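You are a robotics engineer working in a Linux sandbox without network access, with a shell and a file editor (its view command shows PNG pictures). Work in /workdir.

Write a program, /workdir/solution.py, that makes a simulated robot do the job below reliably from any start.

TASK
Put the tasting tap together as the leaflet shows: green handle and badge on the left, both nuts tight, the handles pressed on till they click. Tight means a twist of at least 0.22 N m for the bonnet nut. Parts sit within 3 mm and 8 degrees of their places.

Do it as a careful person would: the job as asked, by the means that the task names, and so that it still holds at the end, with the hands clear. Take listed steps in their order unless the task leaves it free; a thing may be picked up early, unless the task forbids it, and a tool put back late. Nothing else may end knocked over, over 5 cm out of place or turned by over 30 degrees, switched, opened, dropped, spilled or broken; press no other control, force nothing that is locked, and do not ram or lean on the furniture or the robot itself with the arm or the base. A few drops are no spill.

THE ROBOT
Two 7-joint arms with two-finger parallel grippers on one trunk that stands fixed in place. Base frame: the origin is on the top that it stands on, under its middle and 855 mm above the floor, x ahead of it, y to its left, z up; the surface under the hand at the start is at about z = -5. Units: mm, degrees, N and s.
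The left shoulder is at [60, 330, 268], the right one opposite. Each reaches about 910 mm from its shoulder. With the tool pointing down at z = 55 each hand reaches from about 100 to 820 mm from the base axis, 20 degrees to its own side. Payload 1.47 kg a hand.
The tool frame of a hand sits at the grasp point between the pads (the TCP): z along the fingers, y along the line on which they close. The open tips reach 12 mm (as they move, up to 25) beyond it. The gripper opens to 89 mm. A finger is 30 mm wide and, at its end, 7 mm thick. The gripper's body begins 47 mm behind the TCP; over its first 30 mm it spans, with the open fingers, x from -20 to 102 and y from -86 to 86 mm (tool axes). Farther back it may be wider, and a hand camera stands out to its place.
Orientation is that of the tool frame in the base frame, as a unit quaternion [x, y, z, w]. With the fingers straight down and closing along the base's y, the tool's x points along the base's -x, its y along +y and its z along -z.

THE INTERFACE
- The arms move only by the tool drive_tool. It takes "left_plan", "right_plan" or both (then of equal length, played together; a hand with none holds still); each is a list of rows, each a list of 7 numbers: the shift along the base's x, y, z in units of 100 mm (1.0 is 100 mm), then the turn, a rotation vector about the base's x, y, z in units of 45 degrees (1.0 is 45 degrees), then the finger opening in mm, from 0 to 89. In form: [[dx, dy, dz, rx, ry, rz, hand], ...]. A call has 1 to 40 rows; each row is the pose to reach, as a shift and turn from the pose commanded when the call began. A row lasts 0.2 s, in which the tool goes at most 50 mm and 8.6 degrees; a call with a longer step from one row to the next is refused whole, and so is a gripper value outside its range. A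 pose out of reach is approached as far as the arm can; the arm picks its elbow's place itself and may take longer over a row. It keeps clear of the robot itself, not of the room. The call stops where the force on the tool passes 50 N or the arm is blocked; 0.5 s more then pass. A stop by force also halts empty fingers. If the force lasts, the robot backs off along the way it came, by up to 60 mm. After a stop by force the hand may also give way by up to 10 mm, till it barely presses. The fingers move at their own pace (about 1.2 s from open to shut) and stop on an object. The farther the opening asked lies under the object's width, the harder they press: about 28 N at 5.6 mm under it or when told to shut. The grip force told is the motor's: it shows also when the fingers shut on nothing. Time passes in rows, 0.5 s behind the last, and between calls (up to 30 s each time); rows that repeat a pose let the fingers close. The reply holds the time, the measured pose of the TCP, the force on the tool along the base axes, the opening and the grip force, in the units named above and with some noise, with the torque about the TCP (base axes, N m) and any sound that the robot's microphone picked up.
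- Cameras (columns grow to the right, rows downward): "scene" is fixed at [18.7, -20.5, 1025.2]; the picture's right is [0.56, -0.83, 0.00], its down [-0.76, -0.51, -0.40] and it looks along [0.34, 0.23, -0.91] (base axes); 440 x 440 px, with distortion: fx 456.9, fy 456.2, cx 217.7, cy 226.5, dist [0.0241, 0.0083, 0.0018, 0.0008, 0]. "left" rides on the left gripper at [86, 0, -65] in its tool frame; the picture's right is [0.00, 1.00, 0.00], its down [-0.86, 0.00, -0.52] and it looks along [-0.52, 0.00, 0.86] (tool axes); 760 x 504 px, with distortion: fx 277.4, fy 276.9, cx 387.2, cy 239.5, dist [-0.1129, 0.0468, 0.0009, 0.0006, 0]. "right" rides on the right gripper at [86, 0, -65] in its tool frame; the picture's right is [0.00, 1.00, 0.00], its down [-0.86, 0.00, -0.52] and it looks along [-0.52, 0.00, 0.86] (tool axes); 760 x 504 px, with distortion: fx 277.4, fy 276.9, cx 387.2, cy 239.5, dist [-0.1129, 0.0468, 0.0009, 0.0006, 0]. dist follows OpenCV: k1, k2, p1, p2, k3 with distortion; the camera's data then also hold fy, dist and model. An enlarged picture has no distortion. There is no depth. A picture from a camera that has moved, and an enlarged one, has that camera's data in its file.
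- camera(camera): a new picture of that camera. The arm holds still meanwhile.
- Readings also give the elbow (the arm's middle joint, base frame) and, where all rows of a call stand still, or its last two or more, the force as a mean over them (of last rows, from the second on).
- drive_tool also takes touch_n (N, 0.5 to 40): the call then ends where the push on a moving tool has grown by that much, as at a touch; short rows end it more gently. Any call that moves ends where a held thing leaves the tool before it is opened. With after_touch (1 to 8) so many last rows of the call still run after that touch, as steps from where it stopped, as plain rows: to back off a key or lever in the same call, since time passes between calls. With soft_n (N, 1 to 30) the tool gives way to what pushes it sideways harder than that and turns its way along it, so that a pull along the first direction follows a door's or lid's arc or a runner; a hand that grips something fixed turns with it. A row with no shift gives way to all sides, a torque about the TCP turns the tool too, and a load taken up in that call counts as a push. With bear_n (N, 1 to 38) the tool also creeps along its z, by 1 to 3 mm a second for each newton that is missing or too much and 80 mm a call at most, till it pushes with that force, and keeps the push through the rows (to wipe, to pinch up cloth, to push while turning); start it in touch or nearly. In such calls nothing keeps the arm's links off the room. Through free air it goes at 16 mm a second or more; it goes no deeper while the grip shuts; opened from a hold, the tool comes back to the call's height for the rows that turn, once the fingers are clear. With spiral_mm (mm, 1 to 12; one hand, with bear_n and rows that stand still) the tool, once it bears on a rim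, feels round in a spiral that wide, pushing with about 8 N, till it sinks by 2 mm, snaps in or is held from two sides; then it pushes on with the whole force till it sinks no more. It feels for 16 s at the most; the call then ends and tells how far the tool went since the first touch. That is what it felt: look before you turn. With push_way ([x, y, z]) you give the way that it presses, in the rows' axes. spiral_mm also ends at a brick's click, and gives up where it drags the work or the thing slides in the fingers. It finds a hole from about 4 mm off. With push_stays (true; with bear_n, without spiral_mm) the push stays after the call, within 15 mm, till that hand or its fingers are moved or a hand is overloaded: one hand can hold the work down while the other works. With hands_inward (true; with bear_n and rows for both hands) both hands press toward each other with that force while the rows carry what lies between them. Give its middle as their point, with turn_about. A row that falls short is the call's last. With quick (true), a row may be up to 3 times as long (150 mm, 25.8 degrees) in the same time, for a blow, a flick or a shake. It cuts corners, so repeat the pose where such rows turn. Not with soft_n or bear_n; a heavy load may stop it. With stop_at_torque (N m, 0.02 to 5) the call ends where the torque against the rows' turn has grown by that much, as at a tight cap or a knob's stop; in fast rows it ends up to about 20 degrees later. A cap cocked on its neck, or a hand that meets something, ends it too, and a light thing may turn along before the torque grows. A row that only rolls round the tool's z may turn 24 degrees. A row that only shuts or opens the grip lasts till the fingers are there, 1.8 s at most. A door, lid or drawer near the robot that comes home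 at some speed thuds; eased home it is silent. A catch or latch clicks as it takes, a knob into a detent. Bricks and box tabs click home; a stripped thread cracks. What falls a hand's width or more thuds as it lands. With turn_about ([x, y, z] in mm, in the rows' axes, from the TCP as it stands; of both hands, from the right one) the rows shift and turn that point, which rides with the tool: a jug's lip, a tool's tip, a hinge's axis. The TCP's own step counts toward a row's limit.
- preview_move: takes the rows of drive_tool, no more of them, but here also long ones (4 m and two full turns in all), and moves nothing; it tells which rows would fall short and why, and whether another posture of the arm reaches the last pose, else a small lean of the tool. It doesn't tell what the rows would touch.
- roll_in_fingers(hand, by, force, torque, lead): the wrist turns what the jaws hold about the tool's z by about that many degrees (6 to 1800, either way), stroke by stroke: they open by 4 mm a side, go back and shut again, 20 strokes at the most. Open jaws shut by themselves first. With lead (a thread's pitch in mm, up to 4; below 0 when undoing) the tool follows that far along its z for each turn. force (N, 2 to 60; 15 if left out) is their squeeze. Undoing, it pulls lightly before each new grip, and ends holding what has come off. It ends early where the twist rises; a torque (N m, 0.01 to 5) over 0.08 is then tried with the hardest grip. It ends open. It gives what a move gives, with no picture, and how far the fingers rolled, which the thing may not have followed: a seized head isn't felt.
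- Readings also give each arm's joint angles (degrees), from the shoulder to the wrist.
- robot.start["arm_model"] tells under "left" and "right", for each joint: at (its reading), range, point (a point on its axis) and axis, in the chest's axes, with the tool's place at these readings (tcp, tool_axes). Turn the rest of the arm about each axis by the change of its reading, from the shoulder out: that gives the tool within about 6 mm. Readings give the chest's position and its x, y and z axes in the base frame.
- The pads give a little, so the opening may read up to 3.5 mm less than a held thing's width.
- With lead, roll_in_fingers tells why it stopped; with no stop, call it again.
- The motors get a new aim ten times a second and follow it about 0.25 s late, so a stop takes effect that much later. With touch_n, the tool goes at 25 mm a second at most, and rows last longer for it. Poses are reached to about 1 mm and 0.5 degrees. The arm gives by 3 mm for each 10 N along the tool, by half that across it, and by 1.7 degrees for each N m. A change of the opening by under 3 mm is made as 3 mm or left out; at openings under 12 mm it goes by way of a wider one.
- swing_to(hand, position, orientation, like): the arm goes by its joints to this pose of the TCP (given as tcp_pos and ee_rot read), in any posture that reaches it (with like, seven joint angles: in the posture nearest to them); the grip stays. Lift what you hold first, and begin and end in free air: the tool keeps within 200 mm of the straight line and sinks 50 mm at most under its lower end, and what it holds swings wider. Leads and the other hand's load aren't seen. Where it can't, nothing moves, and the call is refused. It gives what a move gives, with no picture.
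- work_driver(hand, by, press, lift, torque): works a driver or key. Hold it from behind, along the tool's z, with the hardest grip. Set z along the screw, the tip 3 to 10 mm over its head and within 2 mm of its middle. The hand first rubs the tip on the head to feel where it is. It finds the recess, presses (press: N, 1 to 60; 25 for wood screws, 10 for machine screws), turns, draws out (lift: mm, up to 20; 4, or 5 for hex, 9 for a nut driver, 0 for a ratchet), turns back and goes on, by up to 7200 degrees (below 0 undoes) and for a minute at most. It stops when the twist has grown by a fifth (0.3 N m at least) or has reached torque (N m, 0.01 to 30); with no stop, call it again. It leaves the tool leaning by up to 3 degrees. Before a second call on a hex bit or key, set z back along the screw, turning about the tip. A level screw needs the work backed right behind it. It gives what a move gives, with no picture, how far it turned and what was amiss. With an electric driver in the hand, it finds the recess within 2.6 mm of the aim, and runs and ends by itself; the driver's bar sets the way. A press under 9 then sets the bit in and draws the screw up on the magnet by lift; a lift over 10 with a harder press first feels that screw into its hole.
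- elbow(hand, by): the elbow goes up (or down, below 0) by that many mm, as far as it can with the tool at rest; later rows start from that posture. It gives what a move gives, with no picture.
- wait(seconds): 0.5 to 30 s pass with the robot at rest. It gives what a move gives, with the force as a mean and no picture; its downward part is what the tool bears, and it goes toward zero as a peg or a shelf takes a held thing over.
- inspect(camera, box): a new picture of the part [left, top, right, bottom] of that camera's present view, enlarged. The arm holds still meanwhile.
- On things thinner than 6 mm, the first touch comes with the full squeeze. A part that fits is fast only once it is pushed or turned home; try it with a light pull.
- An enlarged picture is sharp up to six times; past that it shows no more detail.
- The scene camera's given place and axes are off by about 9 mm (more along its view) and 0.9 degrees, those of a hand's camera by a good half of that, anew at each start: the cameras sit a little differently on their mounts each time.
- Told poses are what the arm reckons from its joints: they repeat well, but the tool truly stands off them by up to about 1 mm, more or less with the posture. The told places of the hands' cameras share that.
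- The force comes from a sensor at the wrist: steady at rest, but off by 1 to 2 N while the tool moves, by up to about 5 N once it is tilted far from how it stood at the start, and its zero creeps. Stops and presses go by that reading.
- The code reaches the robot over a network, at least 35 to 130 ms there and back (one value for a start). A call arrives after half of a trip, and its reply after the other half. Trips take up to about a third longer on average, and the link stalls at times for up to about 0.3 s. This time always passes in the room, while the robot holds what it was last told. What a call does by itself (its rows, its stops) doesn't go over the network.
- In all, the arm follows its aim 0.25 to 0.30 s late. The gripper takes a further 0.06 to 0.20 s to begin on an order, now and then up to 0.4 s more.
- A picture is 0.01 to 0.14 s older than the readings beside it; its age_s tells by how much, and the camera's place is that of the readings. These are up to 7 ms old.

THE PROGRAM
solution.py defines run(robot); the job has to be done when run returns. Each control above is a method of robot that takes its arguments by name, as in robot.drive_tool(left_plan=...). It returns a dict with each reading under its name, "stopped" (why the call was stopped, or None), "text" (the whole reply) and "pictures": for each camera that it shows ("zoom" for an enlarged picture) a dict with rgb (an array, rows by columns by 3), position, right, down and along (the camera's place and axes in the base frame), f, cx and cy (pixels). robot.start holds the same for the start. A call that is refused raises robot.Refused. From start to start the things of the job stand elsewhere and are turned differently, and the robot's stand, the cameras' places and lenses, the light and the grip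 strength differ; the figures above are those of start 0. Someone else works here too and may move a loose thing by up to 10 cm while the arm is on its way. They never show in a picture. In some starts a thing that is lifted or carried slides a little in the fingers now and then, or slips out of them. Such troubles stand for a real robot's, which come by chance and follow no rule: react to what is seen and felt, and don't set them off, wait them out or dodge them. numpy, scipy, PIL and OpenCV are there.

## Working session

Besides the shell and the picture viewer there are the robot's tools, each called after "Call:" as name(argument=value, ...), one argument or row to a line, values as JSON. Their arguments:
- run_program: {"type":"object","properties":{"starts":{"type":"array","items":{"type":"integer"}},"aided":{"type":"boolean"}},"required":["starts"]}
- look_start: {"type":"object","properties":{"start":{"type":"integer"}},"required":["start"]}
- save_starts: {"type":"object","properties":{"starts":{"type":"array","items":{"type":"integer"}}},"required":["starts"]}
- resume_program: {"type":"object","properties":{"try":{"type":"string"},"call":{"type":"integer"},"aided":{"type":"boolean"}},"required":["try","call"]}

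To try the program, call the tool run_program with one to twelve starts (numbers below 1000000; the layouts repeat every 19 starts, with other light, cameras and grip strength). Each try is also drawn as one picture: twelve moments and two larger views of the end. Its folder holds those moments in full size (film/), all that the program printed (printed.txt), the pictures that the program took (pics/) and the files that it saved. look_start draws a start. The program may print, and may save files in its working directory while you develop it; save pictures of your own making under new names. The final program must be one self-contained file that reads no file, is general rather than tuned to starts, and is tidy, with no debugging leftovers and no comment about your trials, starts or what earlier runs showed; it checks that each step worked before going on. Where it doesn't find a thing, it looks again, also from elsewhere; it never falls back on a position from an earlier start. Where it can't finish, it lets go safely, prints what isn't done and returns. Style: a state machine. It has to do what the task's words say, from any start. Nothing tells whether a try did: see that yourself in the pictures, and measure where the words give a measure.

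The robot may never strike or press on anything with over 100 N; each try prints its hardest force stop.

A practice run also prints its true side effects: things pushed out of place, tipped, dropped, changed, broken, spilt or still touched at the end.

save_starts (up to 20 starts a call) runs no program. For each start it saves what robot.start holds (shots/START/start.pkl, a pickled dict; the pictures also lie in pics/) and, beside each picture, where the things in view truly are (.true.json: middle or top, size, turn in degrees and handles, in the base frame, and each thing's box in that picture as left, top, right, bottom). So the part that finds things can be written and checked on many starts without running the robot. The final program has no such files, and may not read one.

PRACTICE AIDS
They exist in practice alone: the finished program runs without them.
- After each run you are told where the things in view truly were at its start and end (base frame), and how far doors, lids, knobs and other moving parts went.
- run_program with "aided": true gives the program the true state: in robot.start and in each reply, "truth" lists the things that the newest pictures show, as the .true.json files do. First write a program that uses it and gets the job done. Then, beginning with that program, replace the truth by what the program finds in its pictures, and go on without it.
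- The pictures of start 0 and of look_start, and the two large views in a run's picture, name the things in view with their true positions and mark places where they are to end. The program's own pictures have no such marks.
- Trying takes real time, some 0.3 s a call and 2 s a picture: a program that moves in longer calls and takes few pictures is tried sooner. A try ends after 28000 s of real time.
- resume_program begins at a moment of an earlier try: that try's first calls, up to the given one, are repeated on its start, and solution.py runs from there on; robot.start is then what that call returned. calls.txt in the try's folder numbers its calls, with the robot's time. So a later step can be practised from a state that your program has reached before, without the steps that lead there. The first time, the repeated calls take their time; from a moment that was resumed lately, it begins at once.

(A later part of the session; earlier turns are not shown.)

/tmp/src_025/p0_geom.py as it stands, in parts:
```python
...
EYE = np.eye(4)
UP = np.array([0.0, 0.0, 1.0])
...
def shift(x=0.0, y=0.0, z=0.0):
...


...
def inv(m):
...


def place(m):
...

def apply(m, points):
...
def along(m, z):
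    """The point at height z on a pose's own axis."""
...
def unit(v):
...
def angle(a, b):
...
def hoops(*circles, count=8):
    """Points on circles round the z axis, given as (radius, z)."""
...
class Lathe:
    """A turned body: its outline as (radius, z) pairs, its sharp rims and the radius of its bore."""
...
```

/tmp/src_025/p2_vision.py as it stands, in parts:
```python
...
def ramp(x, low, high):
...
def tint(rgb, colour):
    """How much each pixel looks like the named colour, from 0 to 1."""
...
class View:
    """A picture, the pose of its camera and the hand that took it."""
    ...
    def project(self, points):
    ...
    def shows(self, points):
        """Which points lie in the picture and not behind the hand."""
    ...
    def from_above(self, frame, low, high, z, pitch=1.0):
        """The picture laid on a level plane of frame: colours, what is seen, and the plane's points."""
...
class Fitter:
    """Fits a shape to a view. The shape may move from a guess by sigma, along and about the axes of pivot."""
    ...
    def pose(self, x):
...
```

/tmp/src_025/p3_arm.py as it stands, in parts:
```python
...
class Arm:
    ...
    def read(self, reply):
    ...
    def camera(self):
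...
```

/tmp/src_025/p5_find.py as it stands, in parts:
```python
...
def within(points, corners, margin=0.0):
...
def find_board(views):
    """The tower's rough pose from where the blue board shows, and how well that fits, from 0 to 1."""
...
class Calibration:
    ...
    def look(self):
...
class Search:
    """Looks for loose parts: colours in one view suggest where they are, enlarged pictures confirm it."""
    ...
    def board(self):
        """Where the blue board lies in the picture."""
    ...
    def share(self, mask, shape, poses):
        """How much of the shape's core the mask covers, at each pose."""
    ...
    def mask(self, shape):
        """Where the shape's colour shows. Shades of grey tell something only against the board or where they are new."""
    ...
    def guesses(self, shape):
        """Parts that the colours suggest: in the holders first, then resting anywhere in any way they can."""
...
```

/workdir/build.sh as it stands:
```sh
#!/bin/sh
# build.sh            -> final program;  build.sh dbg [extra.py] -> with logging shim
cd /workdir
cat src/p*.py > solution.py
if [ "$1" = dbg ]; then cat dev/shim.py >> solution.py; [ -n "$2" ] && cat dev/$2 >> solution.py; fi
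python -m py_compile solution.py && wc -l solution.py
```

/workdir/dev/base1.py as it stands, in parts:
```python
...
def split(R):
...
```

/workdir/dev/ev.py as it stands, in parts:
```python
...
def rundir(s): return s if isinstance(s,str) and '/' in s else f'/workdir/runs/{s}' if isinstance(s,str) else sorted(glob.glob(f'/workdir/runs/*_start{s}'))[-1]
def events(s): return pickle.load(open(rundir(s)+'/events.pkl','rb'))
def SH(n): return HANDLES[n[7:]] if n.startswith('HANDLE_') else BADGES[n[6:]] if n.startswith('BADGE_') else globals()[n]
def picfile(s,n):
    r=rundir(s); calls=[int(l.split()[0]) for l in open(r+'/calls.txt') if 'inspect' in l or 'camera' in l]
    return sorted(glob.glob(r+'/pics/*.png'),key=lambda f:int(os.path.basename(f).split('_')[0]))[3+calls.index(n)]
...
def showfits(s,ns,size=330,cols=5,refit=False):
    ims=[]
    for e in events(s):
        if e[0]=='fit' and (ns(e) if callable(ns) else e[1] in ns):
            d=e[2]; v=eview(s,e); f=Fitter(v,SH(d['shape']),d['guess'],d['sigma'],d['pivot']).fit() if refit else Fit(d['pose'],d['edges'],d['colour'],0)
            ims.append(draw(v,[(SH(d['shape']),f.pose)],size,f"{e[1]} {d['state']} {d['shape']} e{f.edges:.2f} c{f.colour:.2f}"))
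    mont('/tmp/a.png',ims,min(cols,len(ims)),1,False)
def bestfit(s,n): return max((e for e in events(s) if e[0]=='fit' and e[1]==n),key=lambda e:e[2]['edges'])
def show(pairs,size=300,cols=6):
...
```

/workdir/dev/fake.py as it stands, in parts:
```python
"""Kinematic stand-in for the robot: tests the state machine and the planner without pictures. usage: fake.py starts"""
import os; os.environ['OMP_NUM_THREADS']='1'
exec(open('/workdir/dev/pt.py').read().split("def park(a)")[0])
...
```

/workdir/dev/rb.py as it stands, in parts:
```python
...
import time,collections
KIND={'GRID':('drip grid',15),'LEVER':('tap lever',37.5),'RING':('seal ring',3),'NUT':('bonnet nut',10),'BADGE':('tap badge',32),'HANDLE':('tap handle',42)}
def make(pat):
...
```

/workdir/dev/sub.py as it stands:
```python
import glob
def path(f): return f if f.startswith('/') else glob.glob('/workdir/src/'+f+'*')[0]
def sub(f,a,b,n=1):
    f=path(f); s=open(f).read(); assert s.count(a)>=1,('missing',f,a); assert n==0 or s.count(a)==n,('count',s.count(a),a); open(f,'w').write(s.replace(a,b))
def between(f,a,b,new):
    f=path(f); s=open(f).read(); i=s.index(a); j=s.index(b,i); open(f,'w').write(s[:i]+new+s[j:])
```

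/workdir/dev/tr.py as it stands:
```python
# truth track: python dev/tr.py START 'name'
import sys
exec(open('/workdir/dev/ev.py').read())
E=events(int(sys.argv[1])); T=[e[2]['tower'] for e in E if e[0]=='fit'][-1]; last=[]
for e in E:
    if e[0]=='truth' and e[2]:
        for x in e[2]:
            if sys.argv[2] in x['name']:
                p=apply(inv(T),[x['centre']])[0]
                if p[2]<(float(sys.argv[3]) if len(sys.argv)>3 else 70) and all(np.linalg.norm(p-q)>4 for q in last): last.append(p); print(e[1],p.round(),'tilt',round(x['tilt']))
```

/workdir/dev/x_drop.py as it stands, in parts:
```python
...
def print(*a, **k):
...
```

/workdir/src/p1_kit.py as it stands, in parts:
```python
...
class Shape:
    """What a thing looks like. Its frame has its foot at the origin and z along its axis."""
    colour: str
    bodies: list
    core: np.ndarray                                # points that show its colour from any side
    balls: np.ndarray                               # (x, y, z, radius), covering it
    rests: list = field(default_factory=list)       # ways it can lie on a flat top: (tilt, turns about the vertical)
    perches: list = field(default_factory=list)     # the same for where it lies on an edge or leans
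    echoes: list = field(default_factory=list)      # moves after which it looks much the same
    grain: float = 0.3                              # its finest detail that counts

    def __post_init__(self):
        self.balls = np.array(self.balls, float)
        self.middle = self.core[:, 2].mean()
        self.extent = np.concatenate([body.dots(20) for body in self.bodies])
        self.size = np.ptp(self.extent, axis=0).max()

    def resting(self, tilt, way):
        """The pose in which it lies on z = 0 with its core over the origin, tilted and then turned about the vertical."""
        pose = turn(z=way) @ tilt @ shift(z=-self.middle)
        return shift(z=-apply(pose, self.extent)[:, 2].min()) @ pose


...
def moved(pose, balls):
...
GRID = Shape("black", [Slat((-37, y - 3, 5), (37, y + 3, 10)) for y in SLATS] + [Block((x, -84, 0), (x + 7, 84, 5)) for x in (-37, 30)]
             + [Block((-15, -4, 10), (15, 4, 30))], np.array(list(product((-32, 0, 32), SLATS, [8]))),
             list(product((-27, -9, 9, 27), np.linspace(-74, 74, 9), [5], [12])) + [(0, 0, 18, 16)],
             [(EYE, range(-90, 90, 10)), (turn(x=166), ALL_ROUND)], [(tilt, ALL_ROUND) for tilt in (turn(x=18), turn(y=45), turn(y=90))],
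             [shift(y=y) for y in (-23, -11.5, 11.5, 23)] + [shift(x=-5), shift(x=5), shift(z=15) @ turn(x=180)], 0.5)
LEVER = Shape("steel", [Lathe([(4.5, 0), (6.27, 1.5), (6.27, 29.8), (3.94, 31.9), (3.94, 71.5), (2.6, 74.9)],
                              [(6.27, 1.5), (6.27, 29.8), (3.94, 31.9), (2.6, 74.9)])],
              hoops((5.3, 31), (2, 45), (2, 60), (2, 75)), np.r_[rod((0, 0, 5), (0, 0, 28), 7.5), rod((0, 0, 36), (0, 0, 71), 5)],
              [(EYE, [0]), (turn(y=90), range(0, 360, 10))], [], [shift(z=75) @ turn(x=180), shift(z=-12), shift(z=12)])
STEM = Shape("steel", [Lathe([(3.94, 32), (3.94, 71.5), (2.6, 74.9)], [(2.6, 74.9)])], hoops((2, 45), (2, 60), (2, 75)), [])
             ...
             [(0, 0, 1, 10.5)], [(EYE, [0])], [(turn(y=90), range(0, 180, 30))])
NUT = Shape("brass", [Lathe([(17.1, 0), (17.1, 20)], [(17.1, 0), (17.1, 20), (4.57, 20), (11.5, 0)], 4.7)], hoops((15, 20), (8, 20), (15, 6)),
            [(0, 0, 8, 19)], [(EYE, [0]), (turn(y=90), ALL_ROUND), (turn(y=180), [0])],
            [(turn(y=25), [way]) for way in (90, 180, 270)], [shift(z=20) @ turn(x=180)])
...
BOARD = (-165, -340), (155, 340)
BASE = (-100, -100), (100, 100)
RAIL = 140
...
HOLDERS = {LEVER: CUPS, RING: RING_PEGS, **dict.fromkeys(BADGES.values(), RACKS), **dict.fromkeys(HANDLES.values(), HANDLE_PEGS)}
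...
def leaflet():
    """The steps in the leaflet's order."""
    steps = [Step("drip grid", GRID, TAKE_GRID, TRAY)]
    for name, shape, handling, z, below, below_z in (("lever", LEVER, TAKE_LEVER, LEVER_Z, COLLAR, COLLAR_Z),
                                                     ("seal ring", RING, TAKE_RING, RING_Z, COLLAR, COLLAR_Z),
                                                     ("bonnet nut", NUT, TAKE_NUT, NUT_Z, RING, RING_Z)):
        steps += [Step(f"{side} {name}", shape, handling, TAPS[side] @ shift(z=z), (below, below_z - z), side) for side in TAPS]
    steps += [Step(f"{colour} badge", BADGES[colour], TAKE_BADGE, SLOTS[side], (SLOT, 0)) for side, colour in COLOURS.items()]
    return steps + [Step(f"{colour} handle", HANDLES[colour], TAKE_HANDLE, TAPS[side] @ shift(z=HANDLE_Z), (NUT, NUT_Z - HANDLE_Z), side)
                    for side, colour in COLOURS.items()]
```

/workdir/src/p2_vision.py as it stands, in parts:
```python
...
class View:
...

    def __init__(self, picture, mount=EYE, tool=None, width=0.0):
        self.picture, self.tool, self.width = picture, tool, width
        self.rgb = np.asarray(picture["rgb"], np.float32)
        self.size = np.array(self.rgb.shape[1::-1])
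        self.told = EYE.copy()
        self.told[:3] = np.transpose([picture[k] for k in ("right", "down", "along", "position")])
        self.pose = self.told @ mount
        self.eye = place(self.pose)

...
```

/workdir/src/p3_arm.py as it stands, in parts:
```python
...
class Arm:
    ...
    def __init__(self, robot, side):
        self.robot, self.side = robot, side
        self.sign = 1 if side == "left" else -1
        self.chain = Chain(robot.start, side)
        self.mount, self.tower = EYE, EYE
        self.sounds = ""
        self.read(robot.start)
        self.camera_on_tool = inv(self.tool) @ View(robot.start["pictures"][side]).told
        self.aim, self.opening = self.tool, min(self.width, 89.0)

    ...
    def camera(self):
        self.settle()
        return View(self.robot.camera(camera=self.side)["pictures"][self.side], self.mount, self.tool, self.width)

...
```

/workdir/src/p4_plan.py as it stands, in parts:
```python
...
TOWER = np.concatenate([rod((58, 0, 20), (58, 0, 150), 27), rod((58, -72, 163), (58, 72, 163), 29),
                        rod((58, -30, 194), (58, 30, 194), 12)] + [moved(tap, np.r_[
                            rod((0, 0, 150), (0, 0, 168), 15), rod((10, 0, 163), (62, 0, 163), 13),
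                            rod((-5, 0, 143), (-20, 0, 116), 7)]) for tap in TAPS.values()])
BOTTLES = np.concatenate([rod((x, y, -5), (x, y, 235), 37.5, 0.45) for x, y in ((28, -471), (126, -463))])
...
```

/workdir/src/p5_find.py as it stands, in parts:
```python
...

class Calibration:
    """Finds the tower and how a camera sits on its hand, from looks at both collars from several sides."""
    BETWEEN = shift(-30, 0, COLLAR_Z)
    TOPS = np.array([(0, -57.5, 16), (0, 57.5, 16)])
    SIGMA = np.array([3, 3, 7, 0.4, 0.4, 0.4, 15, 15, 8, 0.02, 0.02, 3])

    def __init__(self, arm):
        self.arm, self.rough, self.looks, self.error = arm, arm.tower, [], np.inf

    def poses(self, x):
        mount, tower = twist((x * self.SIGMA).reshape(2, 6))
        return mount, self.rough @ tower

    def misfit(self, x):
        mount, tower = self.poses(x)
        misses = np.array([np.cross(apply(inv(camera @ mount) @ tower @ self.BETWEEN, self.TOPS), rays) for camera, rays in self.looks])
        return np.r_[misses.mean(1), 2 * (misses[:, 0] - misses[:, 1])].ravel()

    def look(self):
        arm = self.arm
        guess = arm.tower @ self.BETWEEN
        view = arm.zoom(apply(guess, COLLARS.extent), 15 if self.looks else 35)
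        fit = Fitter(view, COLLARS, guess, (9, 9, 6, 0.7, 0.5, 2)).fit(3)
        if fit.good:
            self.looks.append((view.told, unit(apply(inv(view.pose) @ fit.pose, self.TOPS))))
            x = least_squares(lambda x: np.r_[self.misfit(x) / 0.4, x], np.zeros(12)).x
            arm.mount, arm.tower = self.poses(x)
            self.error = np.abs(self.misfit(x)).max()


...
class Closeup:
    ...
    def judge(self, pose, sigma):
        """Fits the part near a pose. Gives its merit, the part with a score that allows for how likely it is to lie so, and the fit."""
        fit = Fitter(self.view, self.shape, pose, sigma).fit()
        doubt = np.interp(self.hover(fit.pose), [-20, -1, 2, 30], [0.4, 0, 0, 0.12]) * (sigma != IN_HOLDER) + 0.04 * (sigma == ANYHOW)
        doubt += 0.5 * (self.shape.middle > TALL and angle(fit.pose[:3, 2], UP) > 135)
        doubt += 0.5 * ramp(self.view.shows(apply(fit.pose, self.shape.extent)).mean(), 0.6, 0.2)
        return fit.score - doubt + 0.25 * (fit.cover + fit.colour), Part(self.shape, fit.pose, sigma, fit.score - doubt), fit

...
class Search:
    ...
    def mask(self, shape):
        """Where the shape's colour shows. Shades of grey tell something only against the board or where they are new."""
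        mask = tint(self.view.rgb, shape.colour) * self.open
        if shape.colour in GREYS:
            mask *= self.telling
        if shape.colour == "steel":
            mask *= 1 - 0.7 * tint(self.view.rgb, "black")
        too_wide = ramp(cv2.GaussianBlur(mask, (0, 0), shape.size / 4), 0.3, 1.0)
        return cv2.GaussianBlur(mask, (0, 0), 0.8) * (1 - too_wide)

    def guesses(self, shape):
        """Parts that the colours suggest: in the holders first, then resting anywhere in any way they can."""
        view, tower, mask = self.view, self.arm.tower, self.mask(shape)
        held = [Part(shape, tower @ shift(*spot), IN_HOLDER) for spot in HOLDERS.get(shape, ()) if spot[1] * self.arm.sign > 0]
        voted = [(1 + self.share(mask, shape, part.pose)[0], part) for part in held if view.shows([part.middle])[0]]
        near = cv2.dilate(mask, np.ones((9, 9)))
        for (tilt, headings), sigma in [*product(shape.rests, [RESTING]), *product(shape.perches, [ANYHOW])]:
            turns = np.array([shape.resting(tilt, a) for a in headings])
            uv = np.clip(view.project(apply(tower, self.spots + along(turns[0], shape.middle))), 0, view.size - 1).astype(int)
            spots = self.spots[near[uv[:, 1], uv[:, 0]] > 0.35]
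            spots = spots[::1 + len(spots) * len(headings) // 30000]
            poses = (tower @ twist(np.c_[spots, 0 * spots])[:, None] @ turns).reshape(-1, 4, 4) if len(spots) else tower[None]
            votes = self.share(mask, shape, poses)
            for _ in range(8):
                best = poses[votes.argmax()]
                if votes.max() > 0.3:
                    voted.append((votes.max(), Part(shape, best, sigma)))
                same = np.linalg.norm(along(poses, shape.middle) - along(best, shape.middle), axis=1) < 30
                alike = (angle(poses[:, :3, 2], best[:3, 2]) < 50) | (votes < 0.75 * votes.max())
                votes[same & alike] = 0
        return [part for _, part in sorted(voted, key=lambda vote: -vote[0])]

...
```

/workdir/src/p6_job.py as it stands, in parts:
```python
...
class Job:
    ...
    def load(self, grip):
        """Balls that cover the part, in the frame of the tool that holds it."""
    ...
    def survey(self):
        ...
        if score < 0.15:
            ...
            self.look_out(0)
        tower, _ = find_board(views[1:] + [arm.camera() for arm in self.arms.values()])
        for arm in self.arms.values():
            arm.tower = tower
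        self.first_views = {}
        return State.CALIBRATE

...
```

```bash
cd /workdir && cat > dev/sb.py <<'E'
# search benchmark: lookout pictures with loose parts off their holders
import os,sys,json; os.environ['OMP_NUM_THREADS']='1'
exec(open('/workdir/dev/ev.py').read())
KIND={'GRID':('drip grid',15),'LEVER':('tap lever',37.5),'RING':('seal ring',3),'NUT':('bonnet nut',10),'BADGE':('tap badge',32),'HANDLE':('tap handle',42)}
def pic(r,n):
    f=picfile(r,n); p=json.load(open(f[:-4]+'.json')); p['rgb']=cv2.imread(f)[...,::-1]; return p
class SA:
    def __init__(s,d): s.tower=d['tower']; s.side=d['side']; s.sign=1 if s.side=='left' else -1
def cases(pat,shape):
    C=[]; name,z=KIND[shape.split('_')[0]]; sh=SH(shape)
    for r in sorted(glob.glob(pat)):
        E=events(r); T={e[1]:e[2] for e in E if e[0]=='truth'}; F={}; seen=set()
        for e in E:
            if e[0]=='fit' and e[2]['state']=='find': F.setdefault(e[1],e[2])
        cams=[int(l.split()[0]) for l in open(r+'/calls.txt') if 'camera' in l and 'inspect' not in l]
        first=[n for n in cams if n<min(F)-1][-6:]
        for n in cams:
            if n+1 not in F: continue
            d=F[n+1]
            for x in T.get(n,[]):
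                p=apply(inv(d['tower']),[x['centre']])[0]
                if x['name']!=name or p[2]>80 or (x['tilt']<10 and any(np.linalg.norm(p[:2]-h[:2])<5 for h in HOLDERS.get(sh,()))): continue
                key=(*np.rint(p/15),*np.rint(place(d['tool'])/30))
                if key in seen or p[1]*SA(d).sign<-100: continue
                seen.add(key); C.append(dict(r=r,n=n,d=d,x=x,p=p,first=first,z=z))
    return C
def search(c):
    d=c['d']; v=View(pic(c['r'],c['n']),d['mount'],d['tool'],d['width'])
    b=min((View(pic(c['r'],k),d['mount']) for k in c['first']),key=lambda b:np.linalg.norm(b.eye-v.eye))
    return Search(SA(d),v,b,moved(d['tower'],np.r_[TOWER,BOTTLES]))
def bench(shape,pat='/workdir/runs/02[35]_*',pics=True):
    sh=SH(shape); ims=[]; R=[]
    for c in cases(pat,shape):
        s=search(c); G=s.guesses(sh); ray=unit(c['x']['centre']-s.view.eye)
        ok=[i for i,g in enumerate(G) if np.linalg.norm(np.cross(along(g.pose,c['z'])-s.view.eye,ray))<15 and abs(min(angle(g.pose[:3,2],UP),90)-min(c['x']['tilt'],90))<45]
        R.append(bool(ok))
        if pics:
            u,v=s.view.project([c['x']['centre']])[0]; cut=lambda a:cv2.resize(cv2.getRectSubPix(a.astype(np.uint8),(70,70),(float(u),float(v))),(130,130))
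            im=np.hstack([cut(s.view.rgb[...,::-1]),cut(np.dstack([s.mask(sh)*255]*3))]).copy()
            cv2.putText(im,f"{c['r'].split('start')[1]} {c['n']} r{ok[:1]}",(132,12),0,.4,(0,255,0) if ok else (0,0,255)); ims.append((bool(ok),im))
    print(shape,sum(R),'of',len(R)); ims=[im for o,im in sorted(ims,key=lambda a:a[0])][:40]
    if ims: ims+=[0*ims[0]]*(-len(ims)%5); cv2.imwrite('/tmp/a.png',np.vstack([np.hstack(ims[i:i+5]) for i in range(0,len(ims),5)]))
if len(sys.argv)>1:
    for a in sys.argv[1:]: bench(a)
E
python dev/sb.py LEVER
```

```text
LEVER 27 of 50
```

View /tmp/a.png

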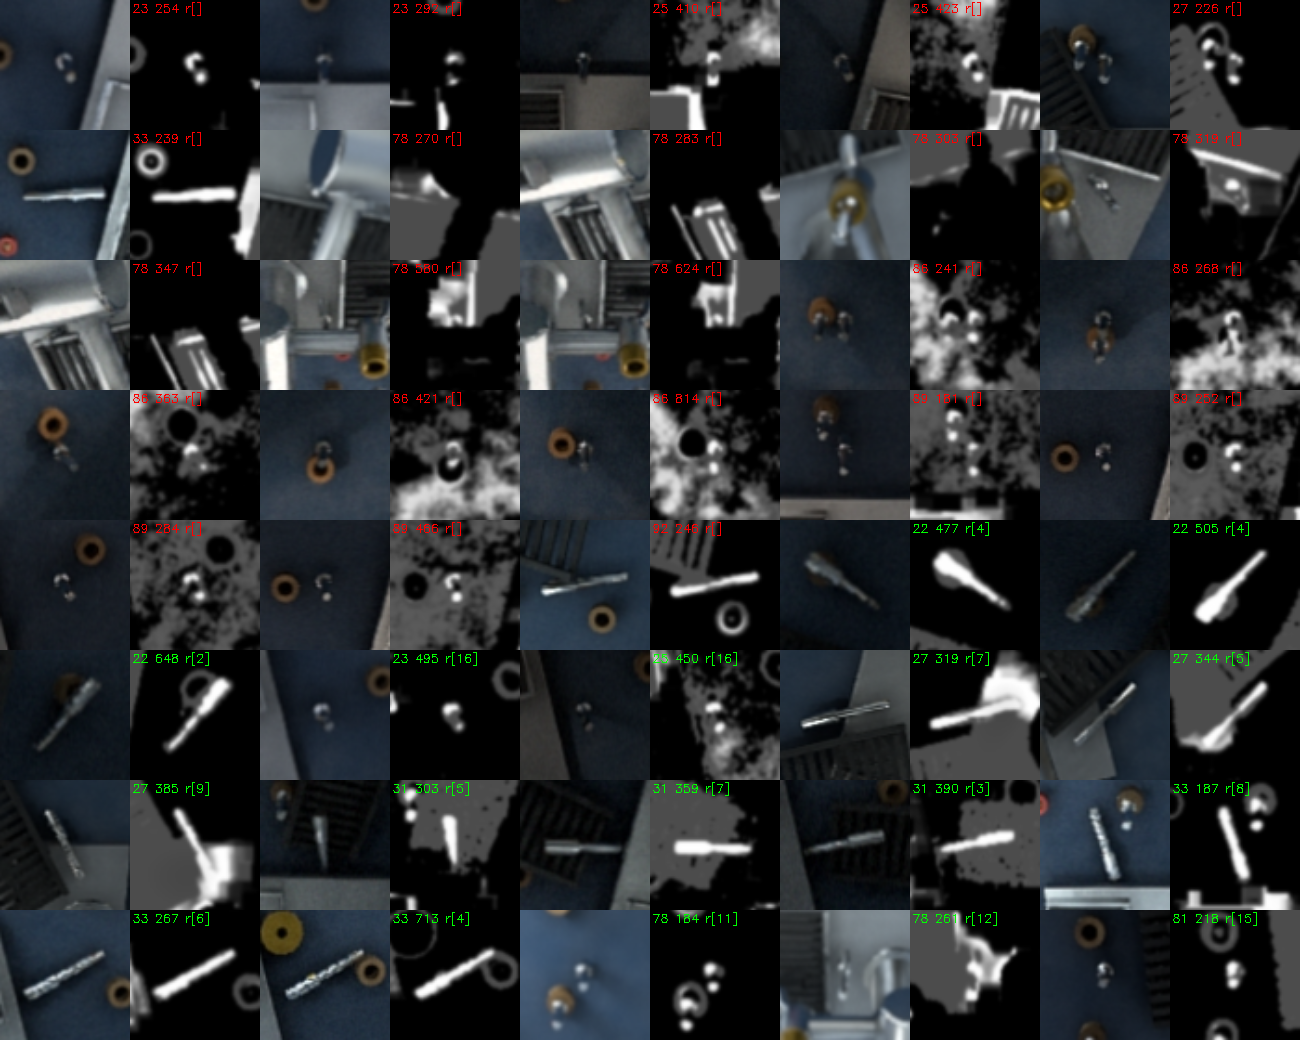

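```bash
cd /workdir && cat > /tmp/t.py <<'E'
import sys; sys.argv=sys.argv[:1]
exec(open('/workdir/dev/sb.py').read())
out=[];ims=[]
for r in sorted(glob.glob('/workdir/runs/02[1-5]_*')):
    if not os.path.exists(r+'/events.pkl'): continue
    cs=cases(r,'GRID')[:1]
    for c in cs:
        s=search(c); v=s.view; L=np.log(cv2.GaussianBlur(v.rgb,(0,0),.8)+4); b=(s.board()>.5)
        ch=lambda l:(l[...,0]-l[...,1],l[...,2]-l[...,1])
        u,w=v.project([c['x']['centre']])[0].astype(int); g=L[w-12:w+12,u-12:u+12].reshape(-1,3)
        out.append((np.hypot(*np.median(ch(L[b]),1)),r[-11:],np.median(ch(L[b]),1).round(2),np.median(v.rgb[b][:,1]).round(),np.median(ch(g),1).round(2),np.exp(np.median(g[:,1])).round()-4,s))
out.sort(key=lambda o:o[0]); np.set_printoptions(precision=2)
for o in out[:8]+out[-3:]: print(*o[1:-1])
ims=[np.hstack([np.clip(o[-1].view.rgb[...,::-1]*1.6,0,255),np.dstack([o[-1].mask(GRID)*255]*3)]) for o in out[:3]]
cv2.imwrite('/tmp/a.png',cv2.resize(np.vstack(ims),None,fx=.7,fy=.7))
E
python /tmp/t.py
```

```text
025_start89 [-0.15  0.19] 31.0 [ 0.06 -0.03] 9.0
025_start86 [-0.19  0.18] 33.0 [-0.02 -0.05] 7.0
023_start25 [-0.2   0.17] 19.0 [ 0.03 -0.03] 6.0
022_start49 [-0.21  0.17] 36.0 [-0.01 -0.06] 13.0
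024_start66 [-0.22  0.18] 27.0 [-0.04 -0.04] 7.0
022_start53 [-0.21  0.2 ] 21.0 [0.01 0.  ] 4.0
024_start72 [-0.22  0.2 ] 25.0 [-0.04 -0.02] 8.0
024_start69 [-0.23  0.19] 30.0 [-0.02 -0.02] 7.0
025_start92 [-0.31  0.24] 48.0 [-0.14  0.07] 15.0
025_start84 [-0.26  0.3 ] 37.0 [-0.1   0.12] 10.0
021_start39 [-0.35  0.3 ] 39.0 [-0.21  0.16] 12.0[ WARN:0@6.276] global loadsave.cpp:1063 imwrite_ Unsupported depth image for selected encoder is fallbacked to CV_8U.
```

View /tmp/a.png

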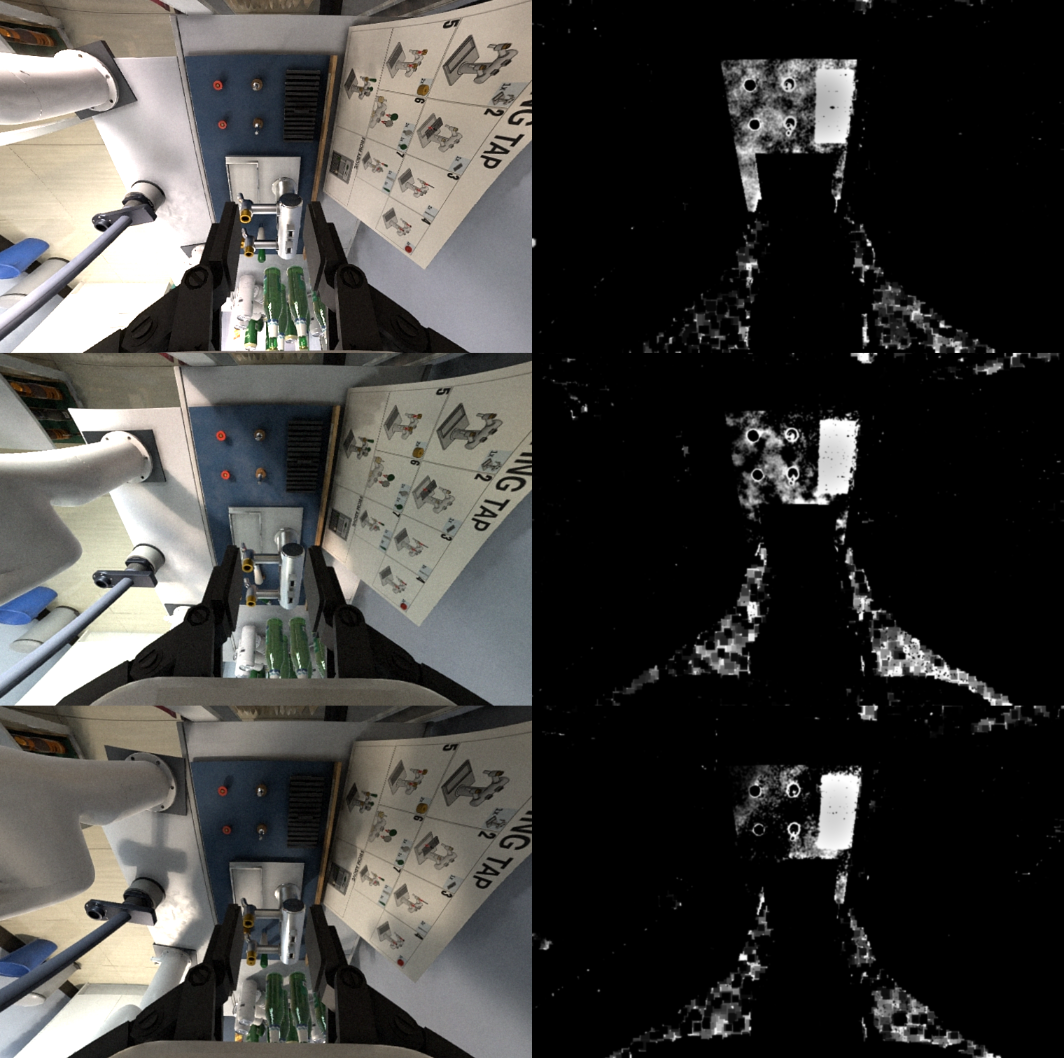

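```bash
cd /workdir && cat > /tmp/e.py <<'E'
exec(open('/workdir/dev/sub.py').read())
sub('p1','(4.57, 20), (11.5, 0)], 4.7)], hoops((15, 20), (8, 20), (15, 6)),\n            [(0, 0, 8, 19)]','(4.57, 20), (11, 0), (12.3, 0)], 4.7)],\n            hoops((15, 20), (8, 20), (15, 6)), [(0, 0, 8, 19)]')
sub('p2','''tool=None, width=0.0):''','''tool=None, width=0.0, gains=1.0):''')
sub('p2','''self.rgb = np.asarray(picture["rgb"], np.float32)''','''self.rgb = np.multiply(picture["rgb"], gains, dtype=np.float32)''')
sub('p3','''self.mount, self.tower = EYE, EYE
''','''self.mount, self.tower, self.gains = EYE, EYE, 1.0
''')
sub('p3','self.mount, self.tool, self.width)','self.mount, self.tool, self.width, self.gains)',2)
sub('p5','''class Calibration:''','''def colour_cast(view, tower):
    """How much more red, green and blue than usual the board shows."""
    colours, seen, points = view.from_above(tower, *BOARD, 0, 4.0)
    bare = colours[seen & ~within(apply(inv(tower), points), BASE, 20)]
    return np.clip(np.median((bare + 1) / (bare[:, 1:2] + 1), 0) / BOARD_COLOUR, 0.8, 1.25) if len(bare) else 1.0


class Calibration:''')
sub('p1','''BASE = (-100''','''BOARD_COLOUR = (0.77, 1.0, 1.25)
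BASE = (-100''')
sub('p6','''        tower, _ = find_board(views[1:] + [arm.camera() for arm in self.arms.values()])
        for arm in self.arms.values():
            arm.tower = tower
''','''        ends = {arm: arm.camera() for arm in self.arms.values()}
        tower, _ = find_board([*views[1:], *ends.values()])
        for arm, view in ends.items():
            arm.tower, arm.gains = tower, arm.gains / colour_cast(view, tower)
''')
sub('/workdir/dev/ev.py','''d['tool'],d['width'])
def rel''','''d['tool'],d['width'],gains(rundir(s),d['side']))
import functools,json
@functools.lru_cache(None)
def gains(r,side):
    if os.environ.get('NOGAIN'): return 1.0
    e=next((e for e in events(r) if e[0]=='fit' and e[2]['state']=='find' and e[2]['side']==side),None)
    if e is None: return 1.0
    d=e[2]; f=picfile(r,e[1]-1); p=json.load(open(f[:-4]+'.json')); p['rgb']=cv2.imread(f)[...,::-1]
    return 1/colour_cast(View(p,d['mount'],d['tool'],d['width']),d['tower'])
def rel''')
sub('/workdir/dev/sb.py',"d['tool'],d['width'])","d['tool'],d['width'],gains(c['r'],d['side']))")
sub('/workdir/dev/sb.py',"k),d['mount'])","k),d['mount'],gains=gains(c['r'],d['side']))")
E
python /tmp/e.py; ./build.sh; cat dev/vt.py | head -8; cat > /tmp/t2.py <<'E'
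exec(open('/workdir/dev/ev.py').read())
np.set_printoptions(precision=2)
for side in('left','right'):
    G=np.array([gains(r,side)*np.ones(3) for r in sorted(glob.glob('/workdir/runs/02[1-5]_*')) if os.path.exists(r+'/events.pkl')])
    print(side,len(G),np.percentile(G,[0,10,50,90,100],axis=0).T)
E
python /tmp/t2.py; python /tmp/t.py 2>/dev/null;  python dev/sb.py LEVER
```

```text
1663 solution.py
import sys,pickle,glob; sys.path[:0]=['/workdir/dev','/workdir']
from mont import mont
from kin import layout
for f in sorted(glob.glob('/workdir/src/p*.py')): exec(compile(open(f).read(),f,'exec'))
np.set_printoptions(precision=2,suppress=True,linewidth=200)
def tower(s):
    T,yaw,_=layout(s); return shift(*T)@turn(z=yaw)
CAM=EYE.copy(); CAM[:3]=np.array([[0,1,0],[-.8557,0,-.5174],[-.5174,0,.8557],[86,0,-65]]).T
left 31 [[0.88 0.92 0.98 1.01 1.12]
 [1.   1.   1.   1.   1.  ]
 [0.92 0.98 1.01 1.07 1.09]]
right 31 [[0.92 0.95 0.99 1.02 1.13]
 [1.   1.   1.   1.   1.  ]
 [0.93 0.96 1.   1.06 1.09]]
024_start69 [-0.25  0.22] 30.0 [-0.04  0.01] 7.0
021_start39 [-0.26  0.22] 39.0 [-0.13  0.1 ] 12.0
021_start43 [-0.26  0.22] 45.0 [-0.06  0.01] 20.0
024_start75 [-0.26  0.22] 28.0 [-0.05  0.02] 7.0
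023_start27 [-0.26  0.23] 46.0 [-0.08  0.05] 17.0
024_start72 [-0.26  0.23] 25.0 [-0.06  0.  ] 8.0
025_start92 [-0.26  0.23] 48.0 [-0.1   0.06] 15.0
025_start89 [-0.26  0.23] 31.0 [-0.03 -0.  ] 9.0
025_start81 [-0.28  0.25] 27.0 [-0.07  0.05] 9.0
023_start25 [-0.28  0.25] 19.0 [-0.03  0.02] 6.0
023_start22 [-0.29  0.26] 24.0 [-0.07  0.05] 8.0
LEVER 27 of 50
```

```bash
cd /workdir && cat > /tmp/e.py <<'E'
exec(open('/workdir/dev/sub.py').read())
sub('p5','''            mask *= 1 - 0.7 * tint(self.view.rgb, "black")
''','''            lightness = np.log(cv2.GaussianBlur(self.view.rgb.min(2), (0, 0), 0.8) + 8)
            mask *= ramp(cv2.morphologyEx(lightness, cv2.MORPH_TOPHAT, np.ones((11, 11))), 0.1, 0.3)
''')
E
python /tmp/e.py; python dev/sb.py LEVER
```

```text
LEVER 38 of 50
```

View /tmp/a.png

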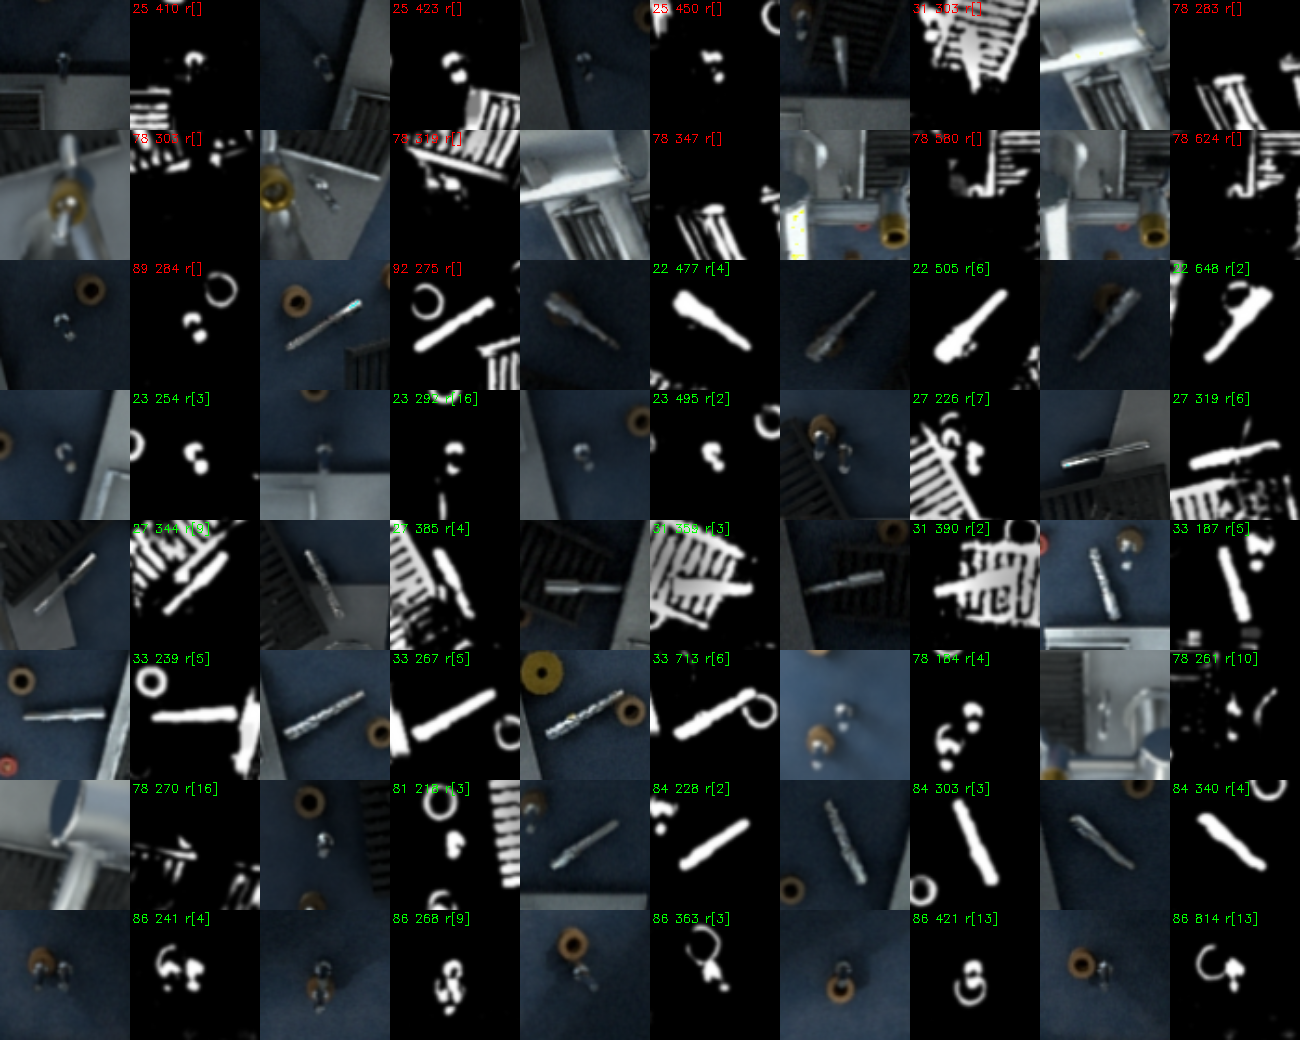

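```bash
cd /workdir && cat > /tmp/t.py <<'E'
import sys; sys.argv=sys.argv[:1]
exec(open('/workdir/dev/sb.py').read())
for off,lo,hi,blk in ((8,.1,.3,.7),(25,.1,.25,0),(25,.08,.2,.5),(15,.12,.3,.5)):
    def mask(self,shape):
        mask = tint(self.view.rgb, shape.colour) * self.open*self.telling
        lightness = np.log(cv2.GaussianBlur(self.view.rgb.min(2), (0, 0), 0.8) + off)
        mask *= ramp(cv2.morphologyEx(lightness, cv2.MORPH_TOPHAT, np.ones((11, 11))), lo, hi)*(1-blk*tint(self.view.rgb,'black'))
        too_wide = ramp(cv2.GaussianBlur(mask, (0, 0), shape.size / 4), 0.3, 1.0)
        return cv2.GaussianBlur(mask, (0, 0), 0.8) * (1 - too_wide)
    Search.mask=mask; print(off,lo,hi,blk,end=' '); bench('LEVER',pics=False)
E
python /tmp/t.py; sh dev/lc.sh 84 225 400 130 | grep "LEVER\|TROUBLE\|DROP" | grep -v fit | head -40; python dev/tr.py 84 lever
```

```text
8 0.1 0.3 0.7 LEVER 40 of 50
25 0.1 0.25 0 LEVER 41 of 50
25 0.08 0.2 0.5 LEVER 41 of 50
15 0.12 0.3 0.5 LEVER 43 of 50
[231] seen LEVER (-10.5,190.4,0.0 t0.0@-82 x@-0) H s0.66
[244] seen LEVER (-10.3,190.0,-0.1 t0.0@-12 x@0) H s0.71
[247] seen LEVER (-10.3,189.7,-0.4 t0.1@79 x@0) H s0.73
[275] seen LEVER (-216.5,-68.2,13.7 t104.8@-108 x@76) A s0.46
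[294] seen LEVER (-309.7,-128.0,-2.8 t89.1@-14 x@-14) R s0.47
[295] seen LEVER (-176.2,-29.4,-2.7 t89.6@90 x@90) R s0.47
[331] seen LEVER (-236.8,-146.3,4.0 t97.2@169 x@-11) A s0.47
[347] seen LEVER (5.9,127.2,6.6 t90.6@36 x@-144) R s0.48
[376] TROUBLE grasp right lever Trouble('the right lever is no longer where it was')
0 [-10. 280.  38.] tilt 0
0 [-10. 191.  38.] tilt 0
216 [ 37. 151.   7.] tilt 90
```

```bash
cd /workdir && cat > /tmp/e.py <<'E'
exec(open('/workdir/dev/sub.py').read())
sub('p5','''0.8) + 8)
            mask *= ramp(cv2.morphologyEx(lightness, cv2.MORPH_TOPHAT, np.ones((11, 11))), 0.1, 0.3)
''','''0.8) + 15)
            streaks = ramp(cv2.morphologyEx(lightness, cv2.MORPH_TOPHAT, np.ones((11, 11))), 0.12, 0.3)
            mask *= streaks * (1 - 0.5 * tint(self.view.rgb, "black"))
''')
E
python /tmp/e.py; cat > /tmp/t.py <<'E'
exec(open('/workdir/dev/ev.py').read())
E=events(84); out=[]
for e in E:
    if e[0]=='fit' and 265<e[1]<440 and e[2]['shape']=='LEVER':
        d=e[2]; g=along(inv(d['tower'])@d['guess'],37)
        if np.linalg.norm(g-[37,151,7])<35: print(e[1],rel(d['tower'],d['guess']),'->',rel(d['tower'],d['pose']),round(d['edges'],2),round(d['colour'],2)) if d['first'] else 0; out.append(e[1])
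show([(84,n) for n in dict.fromkeys(out)],380,3)
E
python /tmp/t.py
```

```text
276 (-12.4,112.1,6.3 tilt 90.0@40) -> (-15.7,109.5,6.0 tilt 89.8@39) 0.28 0.93
276 (68.4,179.9,6.3 tilt 90.0@-140) -> (68.5,170.0,6.4 tilt 89.7@-148) 0.33 0.87
310 (36.0,150.0,0.0 tilt 0.0@92) -> (26.1,142.6,0.1 tilt 1.0@54) 0.45 0.92
310 (-13.7,123.6,6.3 tilt 90.0@30) -> (-6.6,120.4,6.4 tilt 90.1@36) 0.28 0.96
310 (72.4,183.9,6.3 tilt 90.0@-140) -> (69.1,169.5,6.3 tilt 89.6@-146) 0.33 0.91
347 (-0.4,120.1,6.3 tilt 90.0@40) -> (5.8,127.1,6.6 tilt 90.4@36) 0.47 0.88
347 (85.7,180.4,6.3 tilt 90.0@-150) -> (83.4,177.8,6.5 tilt 90.2@-150) 0.25 0.91
347 (28.0,154.0,0.0 tilt 0.0@92) -> (26.5,150.6,-0.0 tilt 0.3@140) 0.23 0.75
376 (5.9,127.2,6.6 tilt 90.6@36) -> (6.1,127.0,5.5 tilt 90.0@37) 0.44 0.97
390 (72.4,183.9,6.3 tilt 90.0@-140) -> (68.4,170.3,6.5 tilt 90.0@-147) 0.31 0.85
390 (-8.4,116.1,6.3 tilt 90.0@40) -> (-8.4,121.8,6.4 tilt 90.1@35) 0.25 0.94
425 (24.0,142.0,0.0 tilt 0.0@92) -> (24.7,140.7,-0.0 tilt 1.1@176) 0.4 0.93
425 (-8.4,112.1,6.3 tilt 90.0@40) -> (-16.9,111.9,6.4 tilt 89.9@36) 0.26 0.95
425 (72.4,179.9,6.3 tilt 90.0@-140) -> (64.7,175.4,6.5 tilt 90.0@-141) 0.35 0.9
```

View /tmp/a.png

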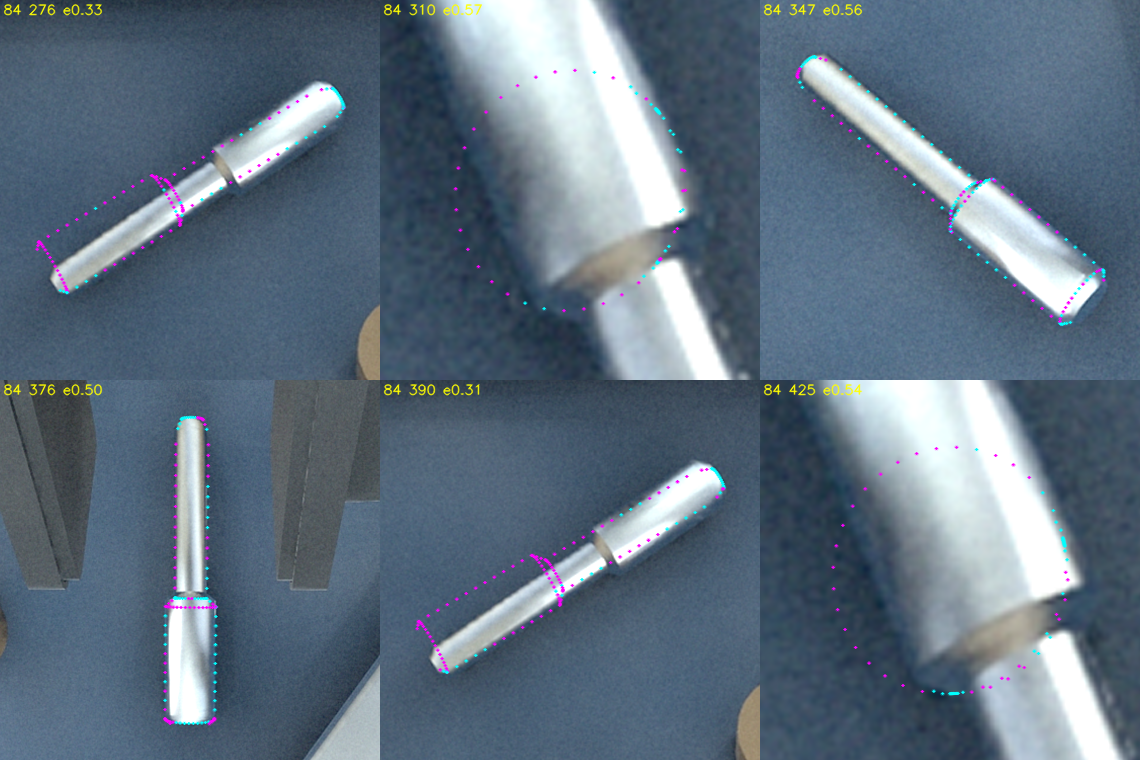

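```bash
cd /workdir && cat > /tmp/e.py <<'E'
exec(open('/workdir/dev/sub.py').read())
sub('p1','''# its finest detail that counts
''','''# its finest detail that counts
    lying: "Shape" = None                           # what it looks like on its side, if that differs
''')
sub('p1','''    def resting(self, tilt''','''    def look(self, pose):
        return self.lying if self.lying and abs(pose[2, 2]) < 0.7 else self

    def resting(self, tilt''')
sub('p1','''LEVER = Shape(''','''SHINE = Shape("steel", [Lathe([(5, 0), (5, 30), (3.2, 31), (3.2, 74.9)], [(4.5, 0), (2.6, 74.9)])],       # its flanks mirror the ground
              hoops((3, 4), (3, 16), (3, 28), (1.5, 45), (1.5, 60), (1.5, 72)), [])
LEVER = Shape(''')
sub('p1',"shift(z=-12), shift(z=12)])","shift(z=-12), shift(z=12)], lying=SHINE)")
sub('p5',"Fitter(self.view, self.shape, pose, sigma)","Fitter(self.view, self.shape.look(pose), pose, sigma)")
sub('p5',"votes = self.share(mask, shape, poses)","votes = self.share(mask, shape.look(tilt), poses)")
E
python dev/rb.py make '/workdir/runs/02[12345]_*'; (time python dev/rb.py run LEVER NUT) 2>&1 | grep real; python dev/rb.py rep | grep "^LEVER\|^NUT"; python /tmp/e.py;  python dev/sb.py LEVER
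```

```text
Counter({('LEVER', 'find'): 1000, ('HANDLE_white', 'find'): 293, ('GRID', 'find'): 285, ('BADGE_white', 'find'): 271, ('RING', 'find'): 228, ('BADGE_green', 'find'): 212, ('HANDLE_green', 'find'): 184, ('NUT', 'find'): 174, ('LEVER', 'grasp'): 152, ('NUT', 'grasp'): 136, ('GRID', 'grasp'): 126, ('RING', 'grasp'): 118, ('BADGE_white', 'grasp'): 74, ('HANDLE_green', 'grasp'): 70, ('BADGE_green', 'grasp'): 68, ('HANDLE_white', 'grasp'): 52})
Still running in the background as job /tmp/bash_jobs.1000/a369f52a50e0 (pid 8597).
```

```bash
cd /workdir && cat > /tmp/t.py <<'E'
import pickle,numpy as np
O=[o for o in pickle.load(open('/tmp/rb_out.pkl','rb')) if o['shape']=='LEVER' and o['score'] and 45<o['tilt']<135]
print('true',np.sort([o['score'] for o in O if o['err']<8]).round(2)); print('false',np.sort([o['score'] for o in O if o['err']>=8]).round(2)[::-1][:25], sum(o['err']>=8 for o in O))
E
python /tmp/t.py; python dev/rb.py run LEVER; python dev/rb.py rep | grep "^LEVER"; python /tmp/t.py
```

```text
true [0.47 0.5  0.53 0.55 0.61 0.69 0.73 0.74]
false [0.6  0.58 0.52 0.5  0.48 0.48 0.48 0.46] 8
Still running in the background as job /tmp/bash_jobs.1000/fd4846163ac1 (pid 8623).
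```

```bash
cd /workdir && kill -- -$(cat /tmp/bash_jobs.1000/a369f52a50e0/pid) -$(cat /tmp/bash_jobs.1000/fd4846163ac1/pid) 2>/dev/null; sleep 1; cat /tmp/bash_jobs.1000/a369f52a50e0/stdout | tail -n +2; grep -c SHINE src/p1_kit.py || python /tmp/e.py; cat > /tmp/t3.py <<'E'
import pickle,random,numpy as np,collections
C=pickle.load(open('/tmp/rb_cases.pkl','rb')); pickle.dump(C,open('/tmp/rb_all.pkl','wb')); random.seed(0); random.shuffle(C); n=collections.Counter(); K=[]
for c in C:
    d=c['e'][2]; g=c['G'][0][0]; near=[x for x in c['truth'] if np.linalg.norm(x['centre']-(g[:3,3]+c['z']*g[:3,2]))<35]
    k=(d['shape'],d['state'],bool(near),bool(near) and near[0]['tilt']>20); n[k]+=1
    if n[k]<=(30 if near else 25): K.append(c)
print(len(K)); pickle.dump(K,open('/tmp/rb_cases.pkl','wb'))
E
python /tmp/t3.py; time python dev/rb.py run LEVER NUT;  python dev/rb.py rep | grep "^LEVER\|^NUT"; python /tmp/t.py
```

```text
0
969
LEVER find n 81 cpu 1.6 ok 43 [0.46 0.57 0.69] off 4 ['23:22:650 R0.57 14', '23:31:364 R0.56 8', '23:22:549 A0.55 10'] false 6 ['25:78:308 R0.81', '23:22:676 A0.66', '25:86:355 A0.57'] miss 10 ['23:25:308', '25:84:465', '25:86:366']
LEVER grasp n 52 cpu 0.9 ok 33 [0.69 0.7  0.76] off 3 ['25:92:358 A0.63 7', '23:22:738 A0.51 12', '23:22:587 A0.47 4'] false 6 ['23:23:390 A0.68', '23:23:346 A0.65', '23:23:396 A0.61'] miss 4 ['23:22:559', '23:22:735', '23:22:565']
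NUT find n 58 cpu 2.5 ok 55 [0.68 0.71 0.83] off 1 ['25:81:516 A0.66 13'] false 0 [] miss 2 ['25:92:780', '25:81:517']
NUT grasp n 53 cpu 0.8 ok 49 [0.63 0.64 0.87] off 0 [] false 0 [] miss 2 ['21:52:243', '21:52:225']
true [0.49 0.51 0.54 0.57 0.6  0.63 0.63 0.63 0.69 0.69 0.69 0.69 0.72 0.73
 0.73 0.74 0.75 0.75 0.8  0.83]
false [0.81 0.68 0.66 0.65 0.61 0.59 0.57 0.57 0.57 0.56 0.55 0.55 0.53 0.52
 0.51 0.48] 16
real	3m5.807s
user	5m39.954s
sys	0m25.673s
```

```bash
cd /workdir && python dev/rb.py show 25:78:308 23:22:676 25:86:355 23:23:390 23:23:346 25:84:465 23:25:308 25:92:358 23:22:559 25:81:516 25:92:780 25:81:517
```

```text
(no output)
```

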